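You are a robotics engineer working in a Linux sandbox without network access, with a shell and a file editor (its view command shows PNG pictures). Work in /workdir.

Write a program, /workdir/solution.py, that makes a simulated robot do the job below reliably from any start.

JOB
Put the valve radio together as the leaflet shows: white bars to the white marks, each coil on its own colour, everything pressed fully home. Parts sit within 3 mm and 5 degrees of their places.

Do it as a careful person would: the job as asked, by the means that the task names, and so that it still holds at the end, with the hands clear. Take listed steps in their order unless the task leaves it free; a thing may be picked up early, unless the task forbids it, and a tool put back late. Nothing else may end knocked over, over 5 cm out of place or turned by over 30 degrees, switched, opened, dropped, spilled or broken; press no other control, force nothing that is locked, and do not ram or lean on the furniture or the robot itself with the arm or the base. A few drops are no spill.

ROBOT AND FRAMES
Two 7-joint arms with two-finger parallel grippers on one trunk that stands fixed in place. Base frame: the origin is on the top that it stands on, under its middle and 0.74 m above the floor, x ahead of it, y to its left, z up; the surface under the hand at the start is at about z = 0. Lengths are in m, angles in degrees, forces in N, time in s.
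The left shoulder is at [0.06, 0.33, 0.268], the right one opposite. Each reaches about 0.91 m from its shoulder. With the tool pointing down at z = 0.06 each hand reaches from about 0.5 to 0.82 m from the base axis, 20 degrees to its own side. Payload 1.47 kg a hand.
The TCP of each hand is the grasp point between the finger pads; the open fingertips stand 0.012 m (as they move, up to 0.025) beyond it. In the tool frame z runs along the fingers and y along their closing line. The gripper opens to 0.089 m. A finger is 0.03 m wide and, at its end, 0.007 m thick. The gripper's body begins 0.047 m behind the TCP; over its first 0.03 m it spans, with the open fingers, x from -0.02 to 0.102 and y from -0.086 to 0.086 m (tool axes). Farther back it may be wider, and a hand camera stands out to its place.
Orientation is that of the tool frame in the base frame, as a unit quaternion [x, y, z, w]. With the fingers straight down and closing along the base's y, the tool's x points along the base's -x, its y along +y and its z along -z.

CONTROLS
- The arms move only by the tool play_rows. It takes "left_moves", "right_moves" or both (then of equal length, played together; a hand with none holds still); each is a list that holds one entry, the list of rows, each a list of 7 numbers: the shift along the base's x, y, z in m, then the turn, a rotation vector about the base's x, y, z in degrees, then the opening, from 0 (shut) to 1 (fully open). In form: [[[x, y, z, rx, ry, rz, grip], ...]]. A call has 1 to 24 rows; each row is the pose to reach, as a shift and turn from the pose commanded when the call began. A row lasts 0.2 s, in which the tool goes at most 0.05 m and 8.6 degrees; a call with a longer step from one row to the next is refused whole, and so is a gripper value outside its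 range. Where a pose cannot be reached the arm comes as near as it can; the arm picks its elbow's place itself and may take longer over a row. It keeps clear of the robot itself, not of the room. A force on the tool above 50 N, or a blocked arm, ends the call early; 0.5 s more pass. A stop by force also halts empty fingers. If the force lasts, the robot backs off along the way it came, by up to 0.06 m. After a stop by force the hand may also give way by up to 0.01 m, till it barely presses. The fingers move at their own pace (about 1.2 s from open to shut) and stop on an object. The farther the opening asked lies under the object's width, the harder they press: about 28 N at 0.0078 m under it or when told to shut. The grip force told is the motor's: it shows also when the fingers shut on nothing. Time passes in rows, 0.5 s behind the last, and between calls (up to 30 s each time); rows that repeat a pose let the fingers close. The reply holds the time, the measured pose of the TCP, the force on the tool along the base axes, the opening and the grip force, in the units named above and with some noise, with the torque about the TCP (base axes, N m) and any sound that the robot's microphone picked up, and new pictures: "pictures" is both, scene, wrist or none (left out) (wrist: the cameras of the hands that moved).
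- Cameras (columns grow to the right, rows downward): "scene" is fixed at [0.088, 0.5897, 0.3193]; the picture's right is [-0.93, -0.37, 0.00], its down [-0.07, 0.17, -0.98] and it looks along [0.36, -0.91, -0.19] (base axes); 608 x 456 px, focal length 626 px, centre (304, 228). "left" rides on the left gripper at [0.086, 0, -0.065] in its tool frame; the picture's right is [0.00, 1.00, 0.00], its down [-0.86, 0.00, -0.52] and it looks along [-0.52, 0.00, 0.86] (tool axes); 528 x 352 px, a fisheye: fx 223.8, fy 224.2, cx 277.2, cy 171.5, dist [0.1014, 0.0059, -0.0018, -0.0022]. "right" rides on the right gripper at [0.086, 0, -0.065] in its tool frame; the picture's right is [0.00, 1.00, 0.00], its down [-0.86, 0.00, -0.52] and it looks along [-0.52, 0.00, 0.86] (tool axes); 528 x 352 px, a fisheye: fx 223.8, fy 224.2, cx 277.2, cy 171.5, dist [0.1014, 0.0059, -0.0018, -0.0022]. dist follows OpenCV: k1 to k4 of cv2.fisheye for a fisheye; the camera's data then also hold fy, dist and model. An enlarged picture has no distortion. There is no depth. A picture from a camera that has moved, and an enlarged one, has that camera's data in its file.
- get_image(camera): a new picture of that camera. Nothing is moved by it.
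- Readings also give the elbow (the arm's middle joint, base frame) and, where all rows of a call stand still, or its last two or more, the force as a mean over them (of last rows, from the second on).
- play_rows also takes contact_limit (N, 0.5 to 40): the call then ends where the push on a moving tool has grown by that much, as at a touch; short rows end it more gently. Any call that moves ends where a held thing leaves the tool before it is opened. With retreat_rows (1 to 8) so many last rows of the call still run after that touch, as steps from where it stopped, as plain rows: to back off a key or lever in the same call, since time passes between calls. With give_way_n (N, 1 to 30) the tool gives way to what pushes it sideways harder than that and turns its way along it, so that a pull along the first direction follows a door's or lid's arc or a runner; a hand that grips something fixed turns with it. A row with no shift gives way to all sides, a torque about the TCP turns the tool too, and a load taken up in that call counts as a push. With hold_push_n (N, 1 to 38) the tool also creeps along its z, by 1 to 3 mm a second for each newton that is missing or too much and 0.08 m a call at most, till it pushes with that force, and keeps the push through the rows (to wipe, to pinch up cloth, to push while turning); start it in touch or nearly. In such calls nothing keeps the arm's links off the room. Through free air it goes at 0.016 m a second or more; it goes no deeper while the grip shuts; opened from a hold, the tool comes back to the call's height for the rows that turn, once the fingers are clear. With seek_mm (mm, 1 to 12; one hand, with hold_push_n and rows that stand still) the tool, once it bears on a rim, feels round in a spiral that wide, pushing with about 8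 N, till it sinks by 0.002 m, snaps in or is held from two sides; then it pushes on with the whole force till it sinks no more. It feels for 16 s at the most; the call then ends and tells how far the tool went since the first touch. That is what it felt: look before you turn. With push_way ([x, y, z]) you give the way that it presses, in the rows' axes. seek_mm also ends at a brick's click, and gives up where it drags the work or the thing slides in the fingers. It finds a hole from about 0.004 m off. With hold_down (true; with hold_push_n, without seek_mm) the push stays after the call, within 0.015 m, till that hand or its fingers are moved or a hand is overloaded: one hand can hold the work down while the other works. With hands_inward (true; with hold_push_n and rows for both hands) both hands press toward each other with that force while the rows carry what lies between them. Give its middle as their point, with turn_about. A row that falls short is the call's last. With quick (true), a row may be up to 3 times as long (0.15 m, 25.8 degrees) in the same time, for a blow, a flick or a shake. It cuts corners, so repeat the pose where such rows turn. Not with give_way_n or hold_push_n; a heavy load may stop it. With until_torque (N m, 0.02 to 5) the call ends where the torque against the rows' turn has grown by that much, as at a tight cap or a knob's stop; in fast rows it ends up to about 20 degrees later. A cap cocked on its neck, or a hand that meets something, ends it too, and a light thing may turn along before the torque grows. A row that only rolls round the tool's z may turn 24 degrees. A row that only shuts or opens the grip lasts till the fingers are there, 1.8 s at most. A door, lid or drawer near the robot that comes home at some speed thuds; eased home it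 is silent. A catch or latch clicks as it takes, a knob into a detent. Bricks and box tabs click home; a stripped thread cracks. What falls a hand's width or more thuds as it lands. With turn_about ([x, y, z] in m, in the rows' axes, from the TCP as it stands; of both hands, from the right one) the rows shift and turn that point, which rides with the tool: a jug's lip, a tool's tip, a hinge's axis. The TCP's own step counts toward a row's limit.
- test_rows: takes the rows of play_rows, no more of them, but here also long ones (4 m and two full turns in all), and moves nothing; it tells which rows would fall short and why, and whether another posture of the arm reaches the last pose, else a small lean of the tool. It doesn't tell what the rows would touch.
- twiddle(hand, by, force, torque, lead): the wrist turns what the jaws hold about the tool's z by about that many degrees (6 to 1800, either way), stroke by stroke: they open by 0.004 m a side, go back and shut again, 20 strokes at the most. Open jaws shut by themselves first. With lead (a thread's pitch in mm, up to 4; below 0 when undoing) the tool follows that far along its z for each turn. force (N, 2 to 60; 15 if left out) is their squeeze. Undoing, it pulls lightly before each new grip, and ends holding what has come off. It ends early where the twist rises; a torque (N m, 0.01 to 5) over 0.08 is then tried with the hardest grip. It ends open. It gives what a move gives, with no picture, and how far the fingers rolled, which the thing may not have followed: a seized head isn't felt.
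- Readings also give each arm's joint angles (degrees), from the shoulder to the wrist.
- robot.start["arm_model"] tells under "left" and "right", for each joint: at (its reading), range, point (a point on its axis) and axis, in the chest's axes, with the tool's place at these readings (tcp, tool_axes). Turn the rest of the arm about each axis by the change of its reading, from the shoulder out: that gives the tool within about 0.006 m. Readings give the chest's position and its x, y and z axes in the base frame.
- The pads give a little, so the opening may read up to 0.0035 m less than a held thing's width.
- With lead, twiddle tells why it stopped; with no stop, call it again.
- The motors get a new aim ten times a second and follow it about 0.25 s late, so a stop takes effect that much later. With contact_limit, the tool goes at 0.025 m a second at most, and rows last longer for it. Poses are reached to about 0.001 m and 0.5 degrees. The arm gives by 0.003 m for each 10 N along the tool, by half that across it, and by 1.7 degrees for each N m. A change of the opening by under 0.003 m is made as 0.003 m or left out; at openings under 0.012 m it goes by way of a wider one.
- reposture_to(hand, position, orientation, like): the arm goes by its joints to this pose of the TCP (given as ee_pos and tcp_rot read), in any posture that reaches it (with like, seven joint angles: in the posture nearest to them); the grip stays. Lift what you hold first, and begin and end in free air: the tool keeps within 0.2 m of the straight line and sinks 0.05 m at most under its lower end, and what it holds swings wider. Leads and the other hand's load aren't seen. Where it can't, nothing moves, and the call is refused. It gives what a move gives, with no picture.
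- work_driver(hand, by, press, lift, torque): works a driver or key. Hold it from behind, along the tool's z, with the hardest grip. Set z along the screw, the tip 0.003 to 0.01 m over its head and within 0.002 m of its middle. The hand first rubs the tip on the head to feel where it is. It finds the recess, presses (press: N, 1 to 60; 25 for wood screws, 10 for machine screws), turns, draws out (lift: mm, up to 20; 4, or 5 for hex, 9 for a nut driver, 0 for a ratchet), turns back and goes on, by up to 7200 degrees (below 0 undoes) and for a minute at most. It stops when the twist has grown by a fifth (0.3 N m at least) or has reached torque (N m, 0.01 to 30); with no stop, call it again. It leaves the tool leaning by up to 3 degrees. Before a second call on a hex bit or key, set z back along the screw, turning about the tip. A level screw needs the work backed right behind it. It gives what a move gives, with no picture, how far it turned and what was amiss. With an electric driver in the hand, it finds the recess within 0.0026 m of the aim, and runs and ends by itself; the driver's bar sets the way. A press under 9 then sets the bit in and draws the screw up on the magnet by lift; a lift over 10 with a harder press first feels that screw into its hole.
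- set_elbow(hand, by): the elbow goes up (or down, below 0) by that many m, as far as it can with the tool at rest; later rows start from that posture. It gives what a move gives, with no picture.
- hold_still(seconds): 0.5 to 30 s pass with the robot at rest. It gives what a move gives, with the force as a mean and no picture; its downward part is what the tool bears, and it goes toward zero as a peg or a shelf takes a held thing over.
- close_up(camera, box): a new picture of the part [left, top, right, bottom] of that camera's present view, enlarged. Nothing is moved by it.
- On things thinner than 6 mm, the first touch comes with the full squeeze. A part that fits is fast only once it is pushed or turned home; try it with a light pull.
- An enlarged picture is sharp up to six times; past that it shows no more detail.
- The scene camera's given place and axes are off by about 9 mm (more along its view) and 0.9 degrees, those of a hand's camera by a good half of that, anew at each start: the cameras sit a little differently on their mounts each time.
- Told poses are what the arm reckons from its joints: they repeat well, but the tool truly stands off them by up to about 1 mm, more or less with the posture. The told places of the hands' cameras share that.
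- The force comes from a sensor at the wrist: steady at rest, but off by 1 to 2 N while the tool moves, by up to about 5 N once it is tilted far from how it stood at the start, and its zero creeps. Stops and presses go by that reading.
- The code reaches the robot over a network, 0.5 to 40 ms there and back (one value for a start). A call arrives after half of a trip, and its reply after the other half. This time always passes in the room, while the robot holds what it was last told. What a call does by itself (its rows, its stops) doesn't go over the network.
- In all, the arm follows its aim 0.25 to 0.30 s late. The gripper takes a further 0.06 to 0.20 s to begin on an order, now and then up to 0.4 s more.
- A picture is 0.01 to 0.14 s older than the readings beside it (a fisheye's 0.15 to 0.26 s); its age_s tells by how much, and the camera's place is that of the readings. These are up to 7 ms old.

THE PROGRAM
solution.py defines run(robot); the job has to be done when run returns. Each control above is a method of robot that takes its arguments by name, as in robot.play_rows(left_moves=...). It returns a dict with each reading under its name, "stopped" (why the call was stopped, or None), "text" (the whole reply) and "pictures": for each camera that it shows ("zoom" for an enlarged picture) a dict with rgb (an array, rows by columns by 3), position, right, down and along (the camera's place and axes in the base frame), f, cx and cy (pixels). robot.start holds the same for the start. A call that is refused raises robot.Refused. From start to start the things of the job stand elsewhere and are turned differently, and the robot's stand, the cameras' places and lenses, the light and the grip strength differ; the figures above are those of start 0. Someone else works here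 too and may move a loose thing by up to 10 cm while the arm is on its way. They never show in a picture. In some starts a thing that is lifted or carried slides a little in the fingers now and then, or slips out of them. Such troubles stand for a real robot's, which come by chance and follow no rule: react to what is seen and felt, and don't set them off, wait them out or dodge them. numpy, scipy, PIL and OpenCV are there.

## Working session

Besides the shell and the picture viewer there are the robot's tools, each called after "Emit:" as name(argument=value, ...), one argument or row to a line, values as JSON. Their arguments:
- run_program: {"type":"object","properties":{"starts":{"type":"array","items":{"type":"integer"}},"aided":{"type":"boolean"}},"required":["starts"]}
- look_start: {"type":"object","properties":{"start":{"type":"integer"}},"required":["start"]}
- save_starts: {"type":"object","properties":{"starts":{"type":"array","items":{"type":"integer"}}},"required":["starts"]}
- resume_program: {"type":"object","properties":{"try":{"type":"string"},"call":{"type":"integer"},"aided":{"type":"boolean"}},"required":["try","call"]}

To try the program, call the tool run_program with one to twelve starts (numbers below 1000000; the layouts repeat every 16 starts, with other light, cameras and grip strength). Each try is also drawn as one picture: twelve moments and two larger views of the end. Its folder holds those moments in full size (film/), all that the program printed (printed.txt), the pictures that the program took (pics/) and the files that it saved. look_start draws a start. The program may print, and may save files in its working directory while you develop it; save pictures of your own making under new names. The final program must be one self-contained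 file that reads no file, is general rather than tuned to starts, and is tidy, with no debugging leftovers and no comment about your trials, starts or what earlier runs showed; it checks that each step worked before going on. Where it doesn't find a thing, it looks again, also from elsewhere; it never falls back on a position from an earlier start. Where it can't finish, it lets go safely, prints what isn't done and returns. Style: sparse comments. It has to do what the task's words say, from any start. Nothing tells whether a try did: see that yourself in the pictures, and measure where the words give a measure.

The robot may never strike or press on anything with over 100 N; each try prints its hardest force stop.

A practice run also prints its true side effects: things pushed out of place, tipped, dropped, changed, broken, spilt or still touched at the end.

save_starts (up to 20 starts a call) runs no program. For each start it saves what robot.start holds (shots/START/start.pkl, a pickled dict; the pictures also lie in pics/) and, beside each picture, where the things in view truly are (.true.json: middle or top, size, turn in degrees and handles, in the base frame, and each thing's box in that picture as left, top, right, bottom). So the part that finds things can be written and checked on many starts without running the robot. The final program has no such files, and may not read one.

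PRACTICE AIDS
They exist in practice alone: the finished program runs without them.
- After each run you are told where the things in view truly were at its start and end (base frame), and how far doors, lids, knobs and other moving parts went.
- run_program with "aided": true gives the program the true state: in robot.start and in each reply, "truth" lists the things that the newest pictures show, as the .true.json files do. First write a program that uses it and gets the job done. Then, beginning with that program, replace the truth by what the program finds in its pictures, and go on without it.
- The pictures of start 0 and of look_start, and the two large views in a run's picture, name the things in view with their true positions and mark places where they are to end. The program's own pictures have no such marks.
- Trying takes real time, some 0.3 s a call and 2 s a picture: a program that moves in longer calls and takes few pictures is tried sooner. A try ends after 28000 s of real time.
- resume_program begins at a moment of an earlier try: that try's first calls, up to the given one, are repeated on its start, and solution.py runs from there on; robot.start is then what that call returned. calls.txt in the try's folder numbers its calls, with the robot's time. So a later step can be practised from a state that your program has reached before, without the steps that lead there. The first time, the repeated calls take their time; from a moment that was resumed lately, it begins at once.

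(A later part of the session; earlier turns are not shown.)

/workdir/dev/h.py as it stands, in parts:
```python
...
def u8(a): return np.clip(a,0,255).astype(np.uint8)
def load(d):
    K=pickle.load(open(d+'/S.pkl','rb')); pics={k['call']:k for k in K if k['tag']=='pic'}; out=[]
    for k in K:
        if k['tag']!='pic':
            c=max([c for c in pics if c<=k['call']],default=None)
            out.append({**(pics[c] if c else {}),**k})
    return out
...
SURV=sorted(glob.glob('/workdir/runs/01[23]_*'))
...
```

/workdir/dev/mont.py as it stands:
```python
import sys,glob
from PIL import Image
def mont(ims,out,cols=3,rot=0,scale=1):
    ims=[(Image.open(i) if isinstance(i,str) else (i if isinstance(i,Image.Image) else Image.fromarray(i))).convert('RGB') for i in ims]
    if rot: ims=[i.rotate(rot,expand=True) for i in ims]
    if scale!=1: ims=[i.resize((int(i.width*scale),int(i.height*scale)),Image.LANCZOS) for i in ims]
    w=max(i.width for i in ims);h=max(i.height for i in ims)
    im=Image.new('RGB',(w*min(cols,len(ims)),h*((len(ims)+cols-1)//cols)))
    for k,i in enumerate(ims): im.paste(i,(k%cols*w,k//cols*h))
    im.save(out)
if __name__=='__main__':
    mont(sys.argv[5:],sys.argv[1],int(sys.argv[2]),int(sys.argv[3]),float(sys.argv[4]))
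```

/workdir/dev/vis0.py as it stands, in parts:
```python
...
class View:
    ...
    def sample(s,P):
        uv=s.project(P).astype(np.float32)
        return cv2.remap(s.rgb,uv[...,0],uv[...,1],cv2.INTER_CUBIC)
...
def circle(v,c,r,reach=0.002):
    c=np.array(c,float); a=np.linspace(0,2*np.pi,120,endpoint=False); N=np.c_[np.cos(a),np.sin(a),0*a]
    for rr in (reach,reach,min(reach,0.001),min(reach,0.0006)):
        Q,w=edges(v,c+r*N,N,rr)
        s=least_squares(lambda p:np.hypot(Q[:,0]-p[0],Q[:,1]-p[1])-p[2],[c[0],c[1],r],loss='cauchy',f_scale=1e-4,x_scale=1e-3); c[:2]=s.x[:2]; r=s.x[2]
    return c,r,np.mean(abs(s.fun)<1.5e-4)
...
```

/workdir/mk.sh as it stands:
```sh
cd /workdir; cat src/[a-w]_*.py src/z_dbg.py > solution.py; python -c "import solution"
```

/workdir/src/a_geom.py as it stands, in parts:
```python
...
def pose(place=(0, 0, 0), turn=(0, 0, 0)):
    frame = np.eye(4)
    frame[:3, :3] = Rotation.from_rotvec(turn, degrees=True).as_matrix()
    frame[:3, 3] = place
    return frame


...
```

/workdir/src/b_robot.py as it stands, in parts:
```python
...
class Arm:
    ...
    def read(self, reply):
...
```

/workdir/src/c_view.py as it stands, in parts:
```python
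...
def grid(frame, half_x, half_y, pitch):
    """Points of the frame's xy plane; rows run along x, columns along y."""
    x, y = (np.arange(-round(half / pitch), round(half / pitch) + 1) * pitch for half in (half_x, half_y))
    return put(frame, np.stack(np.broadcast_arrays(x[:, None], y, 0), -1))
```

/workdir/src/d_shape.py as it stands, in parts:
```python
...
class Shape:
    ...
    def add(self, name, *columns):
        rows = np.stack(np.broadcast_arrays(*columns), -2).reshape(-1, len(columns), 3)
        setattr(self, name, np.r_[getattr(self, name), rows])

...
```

```bash
cd /workdir && sh mk.sh && ls shots/0 shots/0/pics && python - <<'E'
import json,glob
names=set()
for f in glob.glob('shots/*/pics/*.true.json'):
    d=json.load(open(f)); T=d['things'] if isinstance(d,dict) else d
    for t in T: names.add(t['name'])
print(names)
d=json.load(open(glob.glob('shots/0/pics/*scene*.true.json')[0])); print(str(d)[:2500])
E
cat dev/sum.sh dev/h.py dev/t4.py
```

```text
shots/0:
pics
start.pkl

shots/0/pics:
000_left.json
000_left.png
000_left.true.json
000_right.json
000_right.png
000_right.true.json
000_scene.json
000_scene.png
000_scene.true.json
{'small cream knob', 'red coil', 'green contact board', 'green coil', 'big black knob', 'small valve', 'big valve', 'screening can', 'teal cell', 'brown crystal', 'valve block', 'radio chassis', 'board rest', 'leaflet', 'yellow voltage plug'}
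{'time_s': 0.0, 'things': [{'name': 'radio chassis', 'centre': [0.323, -0.065, 0.028], 'size': [0.27, 0.17, 0.056], 'yaw': -90.0, 'tilt': 0, 'foot_top_z': [0.0, 0.056], 'box': [198, 321, 419, 456]}, {'name': 'small valve', 'centre': [0.346, -0.267, 0.055], 'size': [0.033, 0.033, 0.095], 'yaw': 88.0, 'tilt': 0, 'foot_top_z': [0.007, 0.102], 'box': [343, 271, 366, 329]}, {'name': 'small valve', 'centre': [0.341, -0.392, 0.055], 'size': [0.033, 0.033, 0.095], 'yaw': 88.0, 'tilt': 0, 'foot_top_z': [0.007, 0.102], 'box': [377, 254, 390, 305]}, {'name': 'small valve', 'centre': [0.339, -0.452, 0.055], 'size': [0.033, 0.033, 0.095], 'yaw': 88.0, 'tilt': 0, 'foot_top_z': [0.007, 0.102], 'box': [384, 247, 400, 296]}, {'name': 'big valve', 'centre': [0.344, -0.329, 0.068], 'size': [0.042, 0.042, 0.121], 'yaw': 88.0, 'tilt': 0, 'foot_top_z': [0.007, 0.128], 'box': [356, 245, 382, 317]}, {'name': 'red coil', 'centre': [0.282, -0.326, 0.042], 'size': [0.03, 0.03, 0.069], 'yaw': 88.0, 'tilt': 0, 'foot_top_z': [0.007, 0.076], 'box': [397, 281, 418, 322]}, {'name': 'green coil', 'centre': [0.277, -0.45, 0.042], 'size': [0.03, 0.03, 0.069], 'yaw': 88.0, 'tilt': 0, 'foot_top_z': [0.007, 0.076], 'box': [416, 263, 436, 300]}, {'name': 'screening can', 'centre': [0.415, -0.368, 0.037], 'size': [0.046, 0.046, 0.073], 'yaw': 90.0, 'tilt': 0, 'foot_top_z': [0.0, 0.073], 'box': [319, 268, 345, 318]}, {'name': 'screening can', 'centre': [0.497, -0.447, 0.037], 'size': [0.046, 0.046, 0.073], 'yaw': 92.0, 'tilt': 0, 'foot_top_z': [0.0, 0.073], 'box': [291, 254, 316, 299]}, {'name': 'brown crystal', 'centre': [0.279, -0.39, 0.03], 'size': [0.021, 0.012, 0.039], 'yaw': 88.0, 'tilt': 0, 'foot_top_z': [0.01, 0.049], 'box': [417, 289, 422, 309]}, {'name': 'yellow voltage plug', 'centre': [0.284, -0.264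, 0.025], 'size': [0.021, 0.016, 0.029], 'yaw': 88.0, 'tilt': 0, 'foot_top_z': [0.01, 0.039], 'box': [388, 317, 403, 334]}, {'name': 'small cream knob', 'centre': [0.414, -0.236, 0.01], 'size': [0.024, 0.024, 0.019], 'yaw': 113.0, 'tilt': 0, 'foot_top_z': [0.0, 0.019]}, {'name': 'big black knob', 'centre': [0.41, -0.302, 0.01], 'size': [0.038, 0.038, 0.019], 'yaw': 92.0, 'tilt': 0, 'foot_top_z': [0.0, 0.019], 'box': [309, 311, 333, 325]}, {'name': 'small cream knob', 'centre': [0.461, -0.205, 0.01], 'size': [0.024, 0.024, 0.019], 'yaw': 63.0, 'tilt': 0, 'foot_top_z': [0.0, 0.019], 'box': [256, 328, 273, 345]}, {'name': 'leaflet', 'centre': [0.604, -0.177, 0.133], 'size': [0.42, 0.193, 0.265]
for d in /workdir/runs/$1_start*; do echo "== $(basename $d) snaps $(grep -c 'DONE .* snap$' $d/log.txt)/$(grep -c DONE $d/log.txt) $(tail -n1 $d/log.txt) bars $(grep -c 'bar from' $d/log.txt) leant $(grep -c 'leant\|hardest press\|blocked' $d/detail.txt) room $(grep '  room' $d/log.txt | tr -d '[]' | tr ' ' '\n' | grep '[0-9]' | sort -n | head -1)"; grep 'TROUBLE\|trouble\|ODD\|SEEK\|MISSED\|not in reach\|HEARD\|Error\|refused' $d/log.txt | grep -v 'HEARD [0-9]* snap$' | cut -c1-70 | tr '\n' ';'; echo; done | grep .
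import sys,glob,pickle,os
sys.path.insert(0,'/workdir/dev')
from mont import mont
for _f in sorted(glob.glob('/workdir/src/[a-w]_*.py')): exec(compile(open(_f).read(),_f,'exec'))
np.set_printoptions(precision=2, suppress=True, linewidth=200)
def dbg(*a): print(*a)
def keep(*a,**k): pass
def u8(a): return np.clip(a,0,255).astype(np.uint8)
def load(d):
    K=pickle.load(open(d+'/S.pkl','rb')); pics={k['call']:k for k in K if k['tag']=='pic'}; out=[]
    for k in K:
        if k['tag']!='pic':
            c=max([c for c in pics if c<=k['call']],default=None)
            out.append({**(pics[c] if c else {}),**k})
    return out
def things(k):
    T=k.get('truth') or []; return T['things'] if isinstance(T,dict) else T
SURV=sorted(glob.glob('/workdir/runs/01[23]_*'))
def draw(v,items,scale=1):
    im=cv2.resize(u8(v.rgb),None,fx=scale,fy=scale,interpolation=cv2.INTER_CUBIC)
    for shape,frame,*scr in items:
        for p in outline(v,shape,frame,scr[0] if scr else [])[1]:
            x,y=np.rint((p+.5)*scale-.5).astype(int); im[y,x]=(0,255,255)
    return im
def nearby(S,*a): return S
exec(open('dev/h.py').read())
import time
from multiprocessing import Pool
FO=pickle.load(open('dev/found.pkl','rb'))
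def one(d):
    global dbg
    out=[]; dbg=lambda *a: out.append(' '.join(map(str,a)))
    F=FO[d]; B=Bench.__new__(Bench); B.chassis=F['C']; B.rack=F['rack']; o=pose(F['C'][:3,3]); wall=F['wall']-o[1,3]
    B.furniture=[Solid(o,(-900,-900,-99),(900,900,0)),Solid(o,(-900,-2000,0),(900,wall+3,2000)),Solid(o,(400,-900,0),(900,900,2000)),Solid(F['L']@pose(turn=-2*Y),(-5,-214,-250),(303,214,4)),Solid(o,(-100,190,0),(400,900,110))]
    B.parts=[Part(k,f) for k in KINDS for f in ([F['rack']@pose((*s,20)) for s in k.slots] or F[k.name])]
    res=[]; t0=time.time()
    for k in KINDS:
        for s in k.seats:
            seat=B.chassis@pose(s); P={p:plan_grasp(k,p.frame,seat,B.solids(p),[]) for p in B.parts if p.kind is k and not p.seated}
            p,pl=min(P.items(),key=lambda i:i[1].cost)
            if pl.pick:
                if pl.cost>18: res.append(k.name+pl.info[4:].split('lift')[0])
                st=plan_presses(put(seat,k.shape.height*Z),B.solids(p),pl.place.posture)[0]
                if st.cost>8 or lean(st.tool)<178: res.append(f'press {k.name} {st.cost:.0f} {180-lean(st.tool):.0f}')
            else: res.append(k.name+' FAIL')
            p.frame,p.seated=seat,True
    return d[-2:]+f' {time.time()-t0:.0f}s '+' | '.join(res)
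if __name__=='__main__':
    for r in Pool(2).map(one,SURV): print(r)
```

View /workdir/start0/pics/000_scene.png

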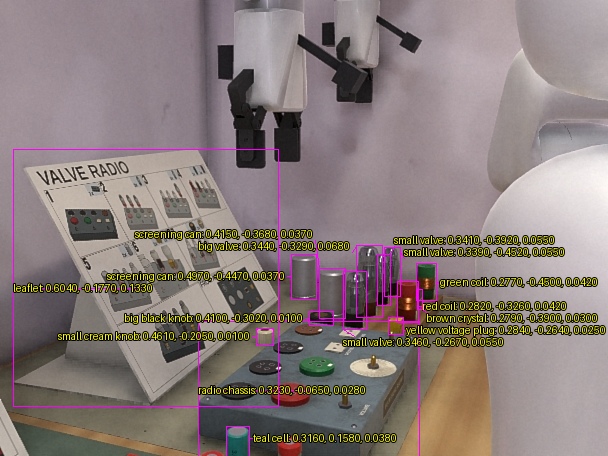

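```bash
cd /workdir && cat > dev/top.py <<'E'
exec(open('dev/h.py').read())
FO=pickle.load(open('dev/found.pkl','rb'))
ims=[]
for d in [SURV[i] for i in (2,1)]:
    F=FO[d]; C=pose(F['C'][:3,3]); print(d,C[:3,3],F['wall'])
    K=[k for k in load(d) if k['tag'] in('over','wide')]
    for k in [K[0],K[1],K[3]]:
        v=View(k['pic'],pose()); print(v.frame[:3,3]-C[:3,3])
        im=u8(v.sample(grid(C@pose((0,-100,0)),450,500,2)))[::-1,::-1].copy()
        for x in range(-400,401,100):
            for y in range(-600,401,100): cv2.circle(im,((400-y)//2,(450-x)//2),3 if x==y==0 else 1,(255,0,0),-1)
        ims.append(im)
cv2.imwrite('v/top.png',np.vstack([np.hstack(ims[:3]),np.hstack(ims[3:])])[...,::-1])
E
python dev/top.py
```

```text
/workdir/runs/013_start16 [323.42 -64.94   0.12] -542.9407914998626
[ -13.82 -226.46  449.88]
[ -11.62 -238.96  326.58]
[ 120.88 -128.76  329.98]
/workdir/runs/012_start19 [ 273.15 -215.02    0.32] -695.0240960841003
[ 36.45 -77.08 449.68]
[ -10.95 -238.98  327.28]
[ 120.85 -128.68  329.68]
```

View /workdir/v/top.png

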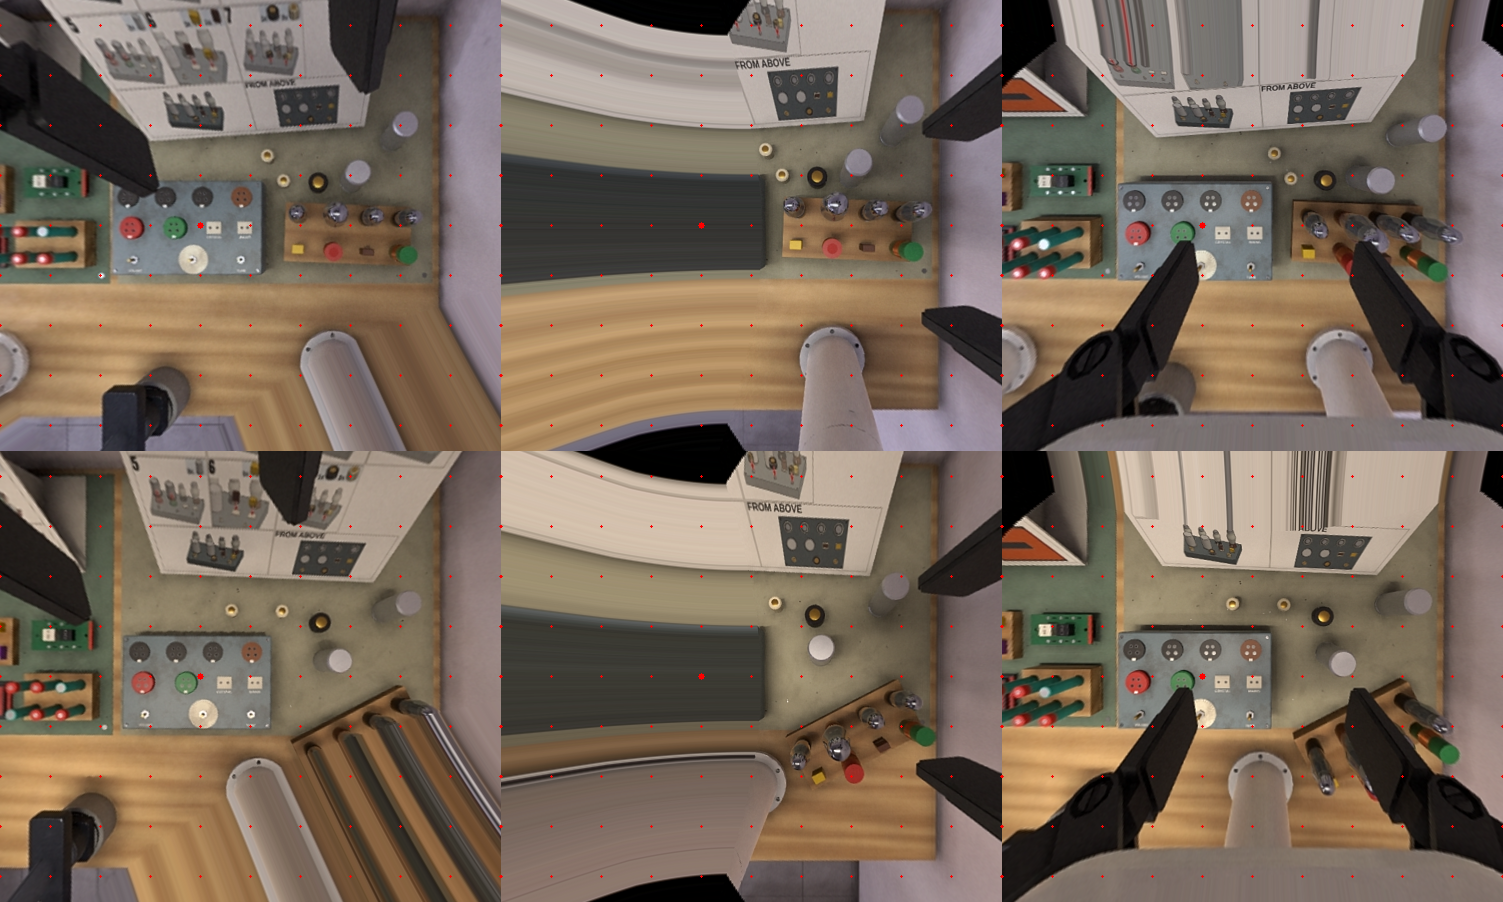

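```bash
cd /workdir && cat dev/margins.py dev/fallen.py dev/t12.py; python dev/margins.py 020; for d in runs/021_*; do echo == $d; awk '/^DROPPED/{k=$2; if ($3 !~ /\[/) k=k" "$3; print "DROP",k} /^ found/{ if (k!="" && index($0,"found "k)) print }' $d/log.txt | cut -c1-130; done
```

```text
import re,glob,sys,collections,numpy as np
W={'small valve':3,'can':2,'cream knob':2}
lo=collections.defaultdict(list); hi=collections.defaultdict(list); M=collections.defaultdict(list)
for f in sorted(glob.glob(f'/workdir/runs/{sys.argv[1]}_*/log.txt')):
    seen=set(); tag=f.split('/')[-2][4:]; kind=None
    for l in open(f):
        m=re.match(r' found (.*?) (\[.*)',l)
        if m and m[1] not in seen:
            seen.add(m[1]); s=[x[0] for x in eval(m[2])]; n=W.get(m[1],1); lo[m[1]].append((min(s[:n]),tag)); hi[m[1]]+=[(x,tag) for x in s[n:n+1]]
        m=re.match(r'(.*) plan \(',l)
        if m: kind=m[1]
        for key,pat in (('chassis match',r'chassis match ([\d.]+)'),('witness',r'witness ([\d.]+)'),('rack',r'rack ([\d.]+)'),('leaflet',r'wall \S+ leaflet ([\d.]+)'),(f'locate {kind}',r' locate .* q([\d.]+)'),(f'hand {kind}',r' in hand .* q([\d.]+)'),('chassis q',r' chassis .* q([\d.]+)'),('key',r' key .* q([\d.]+)')):
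            m=re.match(pat,l)
            if m: M[key].append((round(float(m[1]),2),tag))
for k in lo: print(k,'low',[x[0] for x in sorted(lo[k])[:3]],'false',[x[0] for x in sorted(hi[k])[-3:]])
for k in M: print(k,[f'{a} {b[5:]}' for a,b in sorted(M[k])[:4]])
exec(open('dev/show2.py').read().split("if __name")[0])
SV=[];FL=[]
for d in sorted(glob.glob('runs/021_*')):
    V=[]; drop=None
    for k in load(d):
        if k['tag']=='view': V.append({a:k[a] for a in ('pic','mount','gain','tool','width')})
        if k['tag']=='drop': drop=k
        if k['tag']=='survey': SV.append(dict(d=d[14:],V=V[-3:],chassis=k['chassis'],rack=k['rack'],parts=k['parts'],T=k['T'],drop=drop and drop['kind'])); drop=None
        if k['tag']=='fallen' and k['n']: FL.append(dict(d=d[14:],V=V[-k['n']:],t=k['t'],s=len(SV)-1))
pickle.dump((SV,FL),open('dev/fallen.pkl','wb')); print(len(SV),len(FL))
ims=[]
for i,f in enumerate(FL):
    v=f['V'][0]; v=View(v['pic'],v['mount'],v['gain']); im=cv2.resize(u8(v.rgb),(180,180),interpolation=cv2.INTER_AREA)
    cv2.putText(im,f"{i} t{f['t']['tilt']} z{f['t']['centre'][2]*1000:.0f}",(2,12),0,.42,(255,255,0)); ims.append(im)
tiles(ims,8)
exec(open('dev/show2.py').read().split("if __name")[0])
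from multiprocessing import Pool
import time
SV,FL=pickle.load(open('dev/fallen.pkl','rb'))
NM={'screening can':'can','brown crystal':'crystal','yellow voltage plug':'plug','small cream knob':'cream knob','big black knob':'black knob'}
CASES=[];seen=set()
for i,s in enumerate(SV):
    for t in s['T']:
        n=NM.get(t['name'],t['name']); key=(s['d'],n,tuple(np.round(np.array(t['centre'][:2])/.04)))
        if n in KD and t['tilt']>10 and key not in seen and s['drop']==n: seen.add(key); CASES.append((i,n,t))
def bench(s):
    B=Bench.__new__(Bench); B.chassis=s['chassis']; B.rack=s['rack']; B.furniture=[Solid(pose(),(-900,-900,-99),(900,900,0))]; 
    up=[np.multiply(t['centre'],1000) for t in s['T'] if t['tilt']<10]
    B.parts=[Part(KD[n],f,se) for n,f,se in s['parts'] if min(norm(c[:2]-f[:2,3]) for c in up)<5]
    return B,[View(v['pic'],v['mount'],v['gain'],fingers(v['tool'],v['width'])) for v in s['V']]
def one(c):
    i,n,t=CASES[c]; s=SV[i]; B,views=bench(s); t0=time.time(); sh=KD[n].shape
    spots=grid(pose(B.chassis[:3,3]-180*Y),280,320,5).reshape(-1,3)
    for shape,frame in (RACK,B.rack),(CHASSIS,B.chassis): spots[distance(shape.solids(frame),spots+Z)<0,2]+=shape.height
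    spots=spots[distance(B.solids()+TRUNK,spots+15*Z)>6]
    R=search_fallen(views,sh,spots,B.solids())
    TT=[u for u in s['T'] if u['name']==t['name'] and u['tilt']>10]
    cen=lambda f:put(f,(sh.height-(KD[n].stroke if KD[n].period else 0))/2*Z)
    err=lambda f,u:norm(cen(f)-np.multiply(u['centre'],1000))
    good=[r for r in R if err(r[1],t)<20]; bad=[r for r in R if all(err(r[1],u)>=20 for u in TT)]
    txt=f"{c} {n} {np.multiply(t['centre'],1000).astype(int).tolist()} t{t['tilt']}: "+(f"{good[0][0]:.2f} e{err(good[0][1],t):.1f} t{lean(good[0][1]):.0f}" if good else 'MISS')+(f" false {bad[0][0]:.2f}" if bad else '')+f' {time.time()-t0:.0f}s'
    F=[f for f in FL if f['s']==i and f['t'] is t]
    if F and good:
        t0=time.time(); vs=[View(v['pic'],v['mount'],v['gain'],fingers(v['tool'],v['width'])) for v in F[0]['V']]
        sc,f=settle(vs,sh,good[0][1],B.solids()); txt+=f' | close {len(vs)} {sc:.2f} e{err(f,t):.1f} t{lean(f):.0f} {time.time()-t0:.0f}s'
    return txt,R
if __name__=='__main__':
    I=eval(sys.argv[1]) if len(sys.argv)>1 else range(len(CASES))
    O=Pool(2).map(one,I); pickle.dump(dict(zip(I,O)),open('dev/t12.pkl','wb'))
    for o in O: print(o[0])
small valve low [0.5, 0.55, 0.55] false []
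big valve low [0.58, 0.6, 0.62] false []
red coil low [0.49, 0.56, 0.63] false []
green coil low [0.51, 0.6, 0.6] false []
crystal low [0.62, 0.68, 0.69] false []
plug low [0.58, 0.59, 0.64] false []
can low [0.51, 0.53, 0.55] false [0.13, 0.15, 0.16]
black knob low [0.66, 0.7, 0.7] false [0.21, 0.21, 0.21]
cream knob low [0.54, 0.56, 0.56] false [0.12, 0.13, 0.14]
chassis match ['0.71 75', '0.73 69', '0.74 72', '0.75 68']
leaflet ['0.33 72', '0.48 68', '0.51 75', '0.61 70']
rack ['0.4 65', '0.4 66', '0.4 74', '0.41 68']
witness ['0.55 66', '0.55 72', '0.56 65', '0.56 68']
locate small valve ['0.45 67', '0.48 68', '0.49 66', '0.5 66']
chassis q ['0.0 69', '0.0 69', '0.35 64', '0.37 67']
key ['0.37 75', '0.41 75', '0.43 66', '0.45 65']
hand small valve ['0.6 73', '0.6 74', '0.61 66', '0.61 67']
locate big valve ['0.52 66', '0.52 68', '0.54 66', '0.54 71']
hand big valve ['0.62 73', '0.63 73', '0.65 68', '0.66 75']
locate red coil ['0.53 68', '0.55 69', '0.55 69', '0.56 71']
hand red coil ['0.6 65', '0.63 68', '0.63 69', '0.63 69']
locate green coil ['0.54 66', '0.55 75', '0.56 67', '0.57 68']
hand green coil ['0.61 75', '0.65 66', '0.66 71', '0.66 72']
locate can ['0.05 69', '0.06 75', '0.07 71', '0.61 68']
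hand can ['0.64 73', '0.66 68', '0.67 69', '0.67 71']
locate crystal ['0.55 71', '0.56 68', '0.56 70', '0.57 74']
hand crystal ['0.64 69', '0.73 71', '0.74 68', '0.75 66']
locate plug ['0.24 69', '0.56 69', '0.57 69', '0.57 72']
hand plug ['0.59 67', '0.59 67', '0.63 75', '0.69 69']
locate black knob ['0.78 71', '0.79 72', '0.8 64', '0.81 66']
hand black knob ['0.74 65', '0.76 66', '0.79 70', '0.79 74']
locate cream knob ['0.07 68', '0.61 68', '0.64 67', '0.65 75']
hand cream knob ['0.69 73', '0.7 69', '0.7 74', '0.75 72']
== runs/021_start1001
DROP big valve
 found big valve [(0.15, [448.0, -309.0]), (0.14, [388.0, -337.0]), (0.12, [419.0, -336.0])]
DROP green coil
 found green coil [(0.11, [448.0, -315.0]), (0.1, [424.0, -309.0]), (0.1, [420.0, -338.0])]
 found green coil [(0.11, [417.0, -309.0]), (0.1, [449.0, -310.0]), (0.09, [420.0, -337.0])]
DROP can
 found can [(0.62, [407.0, -482.0]), (0.21, [413.0, -306.0]), (0.18, [456.0, -212.0])]
 found can [(0.65, [407.0, -482.0]), (0.18, [456.0, -213.0]), (0.16, [426.0, -211.0])]
 found can [(0.65, [407.0, -482.0]), (0.15, [430.0, -204.0]), (0.14, [458.0, -213.0])]
 found can [(0.63, [407.0, -482.0]), (0.17, [428.0, -213.0]), (0.15, [424.0, -301.0])]
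== runs/021_start1003
DROP small valve
 found small valve [(0.63, [171.0, -545.0]), (0.61, [121.0, -429.0]), (0.17, [194.0, -603.0])]
 found small valve [(0.64, [121.0, -429.0]), (0.64, [171.0, -546.0]), (0.18, [194.0, -603.0])]
 found small valve [(0.63, [171.0, -544.0]), (0.62, [121.0, -429.0]), (0.17, [194.0, -603.0])]
 found small valve [(0.66, [171.0, -544.0]), (0.64, [121.0, -429.0]), (0.18, [194.0, -603.0])]
DROP red coil
 found red coil [(0.08, [305.0, -500.0]), (0.06, [282.0, -501.0]), (0.06, [159.0, -420.0])]
DROP can
 found can [(0.7, [370.0, -629.0]), (0.13, [376.0, -354.0]), (0.11, [344.0, -375.0])]
 found can [(0.69, [370.0, -629.0]), (0.12, [68.0, -670.0]), (0.12, [411.0, -670.0])]
DROP plug
 found plug [(0.2, [293.0, -497.0]), (0.15, [340.0, -390.0]), (0.14, [292.0, -401.0])]
DROP black knob
 found black knob [(0.21, [269.0, -426.0]), (0.18, [337.0, -387.0]), (0.18, [296.0, -402.0])]
 found black knob [(0.2, [267.0, -426.0]), (0.16, [295.0, -403.0]), (0.09, [528.0, -628.0])]
== runs/021_start1004
DROP small valve
 found small valve [(0.67, [261.0, -387.0]), (0.63, [253.0, -262.0]), (0.15, [267.0, -450.0])]
DROP big valve
 found big valve [(0.13, [368.0, -305.0]), (0.13, [160.0, -346.0]), (0.12, [222.0, -219.0])]
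DROP red coil
 found red coil [(0.14, [109.0, -263.0]), (0.13, [154.0, -254.0]), (0.13, [136.0, -242.0])]
DROP green coil
 found green coil [(0.17, [147.0, -374.0]), (0.12, [117.0, -387.0]), (0.09, [379.0, -317.0])]
DROP can
 found can [(0.69, [431.0, -366.0]), (0.18, [326.0, -271.0]), (0.16, [469.0, -237.0])]
 found can [(0.71, [431.0, -366.0]), (0.23, [474.0, -243.0]), (0.16, [489.0, -266.0])]
 found can [(0.7, [431.0, -366.0]), (0.21, [474.0, -243.0]), (0.18, [336.0, -270.0])]
DROP cream knob
 found cream knob [(0.62, [459.0, -280.0]), (0.15, [522.0, -524.0]), (0.14, [554.0, -524.0])]
== runs/021_start1005
DROP small valve
 found small valve [(0.58, [260.0, -247.0]), (0.56, [270.0, -372.0]), (0.15, [279.0, -430.0])]
DROP small valve
 found small valve [(0.3, [156.0, 42.0]), (0.16, [401.0, -338.0]), (0.11, [375.0, -379.0])]
 found small valve [(0.16, [399.0, -339.0]), (0.14, [162.0, 39.0]), (0.02, [95.0, -504.0])]
 found small valve [(0.18, [322.0, -461.0]), (0.16, [400.0, -338.0]), (0.1, [372.0, -380.0])]
 found small valve [(0.18, [322.0, -460.0]), (0.16, [399.0, -339.0]), (0.11, [375.0, -379.0])]
 found small valve [(0.18, [321.0, -461.0]), (0.16, [400.0, -338.0]), (0.1, [376.0, -379.0])]
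DROP black knob
 found black knob [(0.61, [442.0, -275.0]), (0.19, [472.0, -268.0]), (0.16, [476.0, -125.0])]
DROP cream knob
 found cream knob [(0.26, [479.0, -311.0]), (0.18, [124.0, -250.0]), (0.14, [527.0, -529.0])]
== runs/021_start1006
DROP small valve
 found small valve [(0.61, [108.0, -439.0]), (0.55, [172.0, -547.0]), (0.16, [202.0, -601.0])]
DROP small valve
 found small valve [(0.59, [107.0, -439.0]), (0.23, [173.0, -550.0]), (0.18, [204.0, -601.0])]
DROP small valve
 found small valve [(0.27, [370.0, -467.0]), (0.15, [290.0, -375.0]), (0.13, [232.0, -375.0])]
DROP big valve
 found big valve [(0.14, [369.0, -466.0]), (0.12, [242.0, -380.0]), (0.12, [237.0, -451.0])]
DROP green coil
 found green coil [(0.58, [196.0, -504.0]), (0.1, [214.0, -500.0]), (0.06, [296.0, -390.0])]
 found green coil [(0.56, [196.0, -503.0]), (0.11, [214.0, -501.0]), (0.06, [266.0, -365.0])]
 found green coil [(0.57, [196.0, -504.0]), (0.11, [214.0, -501.0]), (0.08, [214.0, -466.0])]
 found green coil [(0.08, [232.0, -447.0]), (0.07, [242.0, -376.0]), (0.07, [262.0, -371.0])]
DROP plug
 found plug [(0.33, [247.0, -429.0]), (0.2, [372.0, -473.0]), (0.15, [379.0, -410.0])]
DROP black knob
 found black knob [(0.67, [340.0, -411.0]), (0.17, [393.0, -412.0]), (0.17, [229.0, -451.0])]
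DROP cream knob
 found cream knob [(0.61, [401.0, -348.0]), (0.21, [285.0, -487.0]), (0.11, [123.0, -327.0])]
== runs/021_start1013
DROP small valve
 found small valve [(0.71, [219.0, -295.0]), (0.68, [248.0, -417.0]), (0.2, [262.0, -479.0])]
 found small valve [(0.73, [219.0, -295.0]), (0.66, [248.0, -416.0]), (0.19, [262.0, -479.0])]
 found small valve [(0.72, [219.0, -295.0]), (0.68, [248.0, -416.0]), (0.18, [262.0, -479.0])]
DROP big valve
 found big valve [(0.14, [435.0, -174.0]), (0.11, [448.0, -321.0]), (0.11, [225.0, -246.0])]
 found big valve [(0.13, [449.0, -320.0]), (0.11, [437.0, -173.0]), (0.1, [191.0, -219.0])]
DROP can
 found can [(0.67, [389.0, -467.0]), (0.12, [69.0, -519.0]), (0.12, [358.0, -434.0])]
 found can [(0.65, [389.0, -467.0]), (0.12, [70.0, -518.0]), (0.11, [361.0, -435.0])]
 found can [(0.68, [389.0, -467.0]), (0.11, [71.0, -518.0]), (0.11, [379.0, -530.0])]
DROP black knob
 found black knob [(0.23, [439.0, -165.0]), (0.22, [409.0, -240.0]), (0.17, [333.0, -273.0])]
DROP cream knob
 found cream knob [(0.59, [331.0, -268.0]), (0.25, [424.0, -110.0]), (0.15, [273.0, -335.0])]
```

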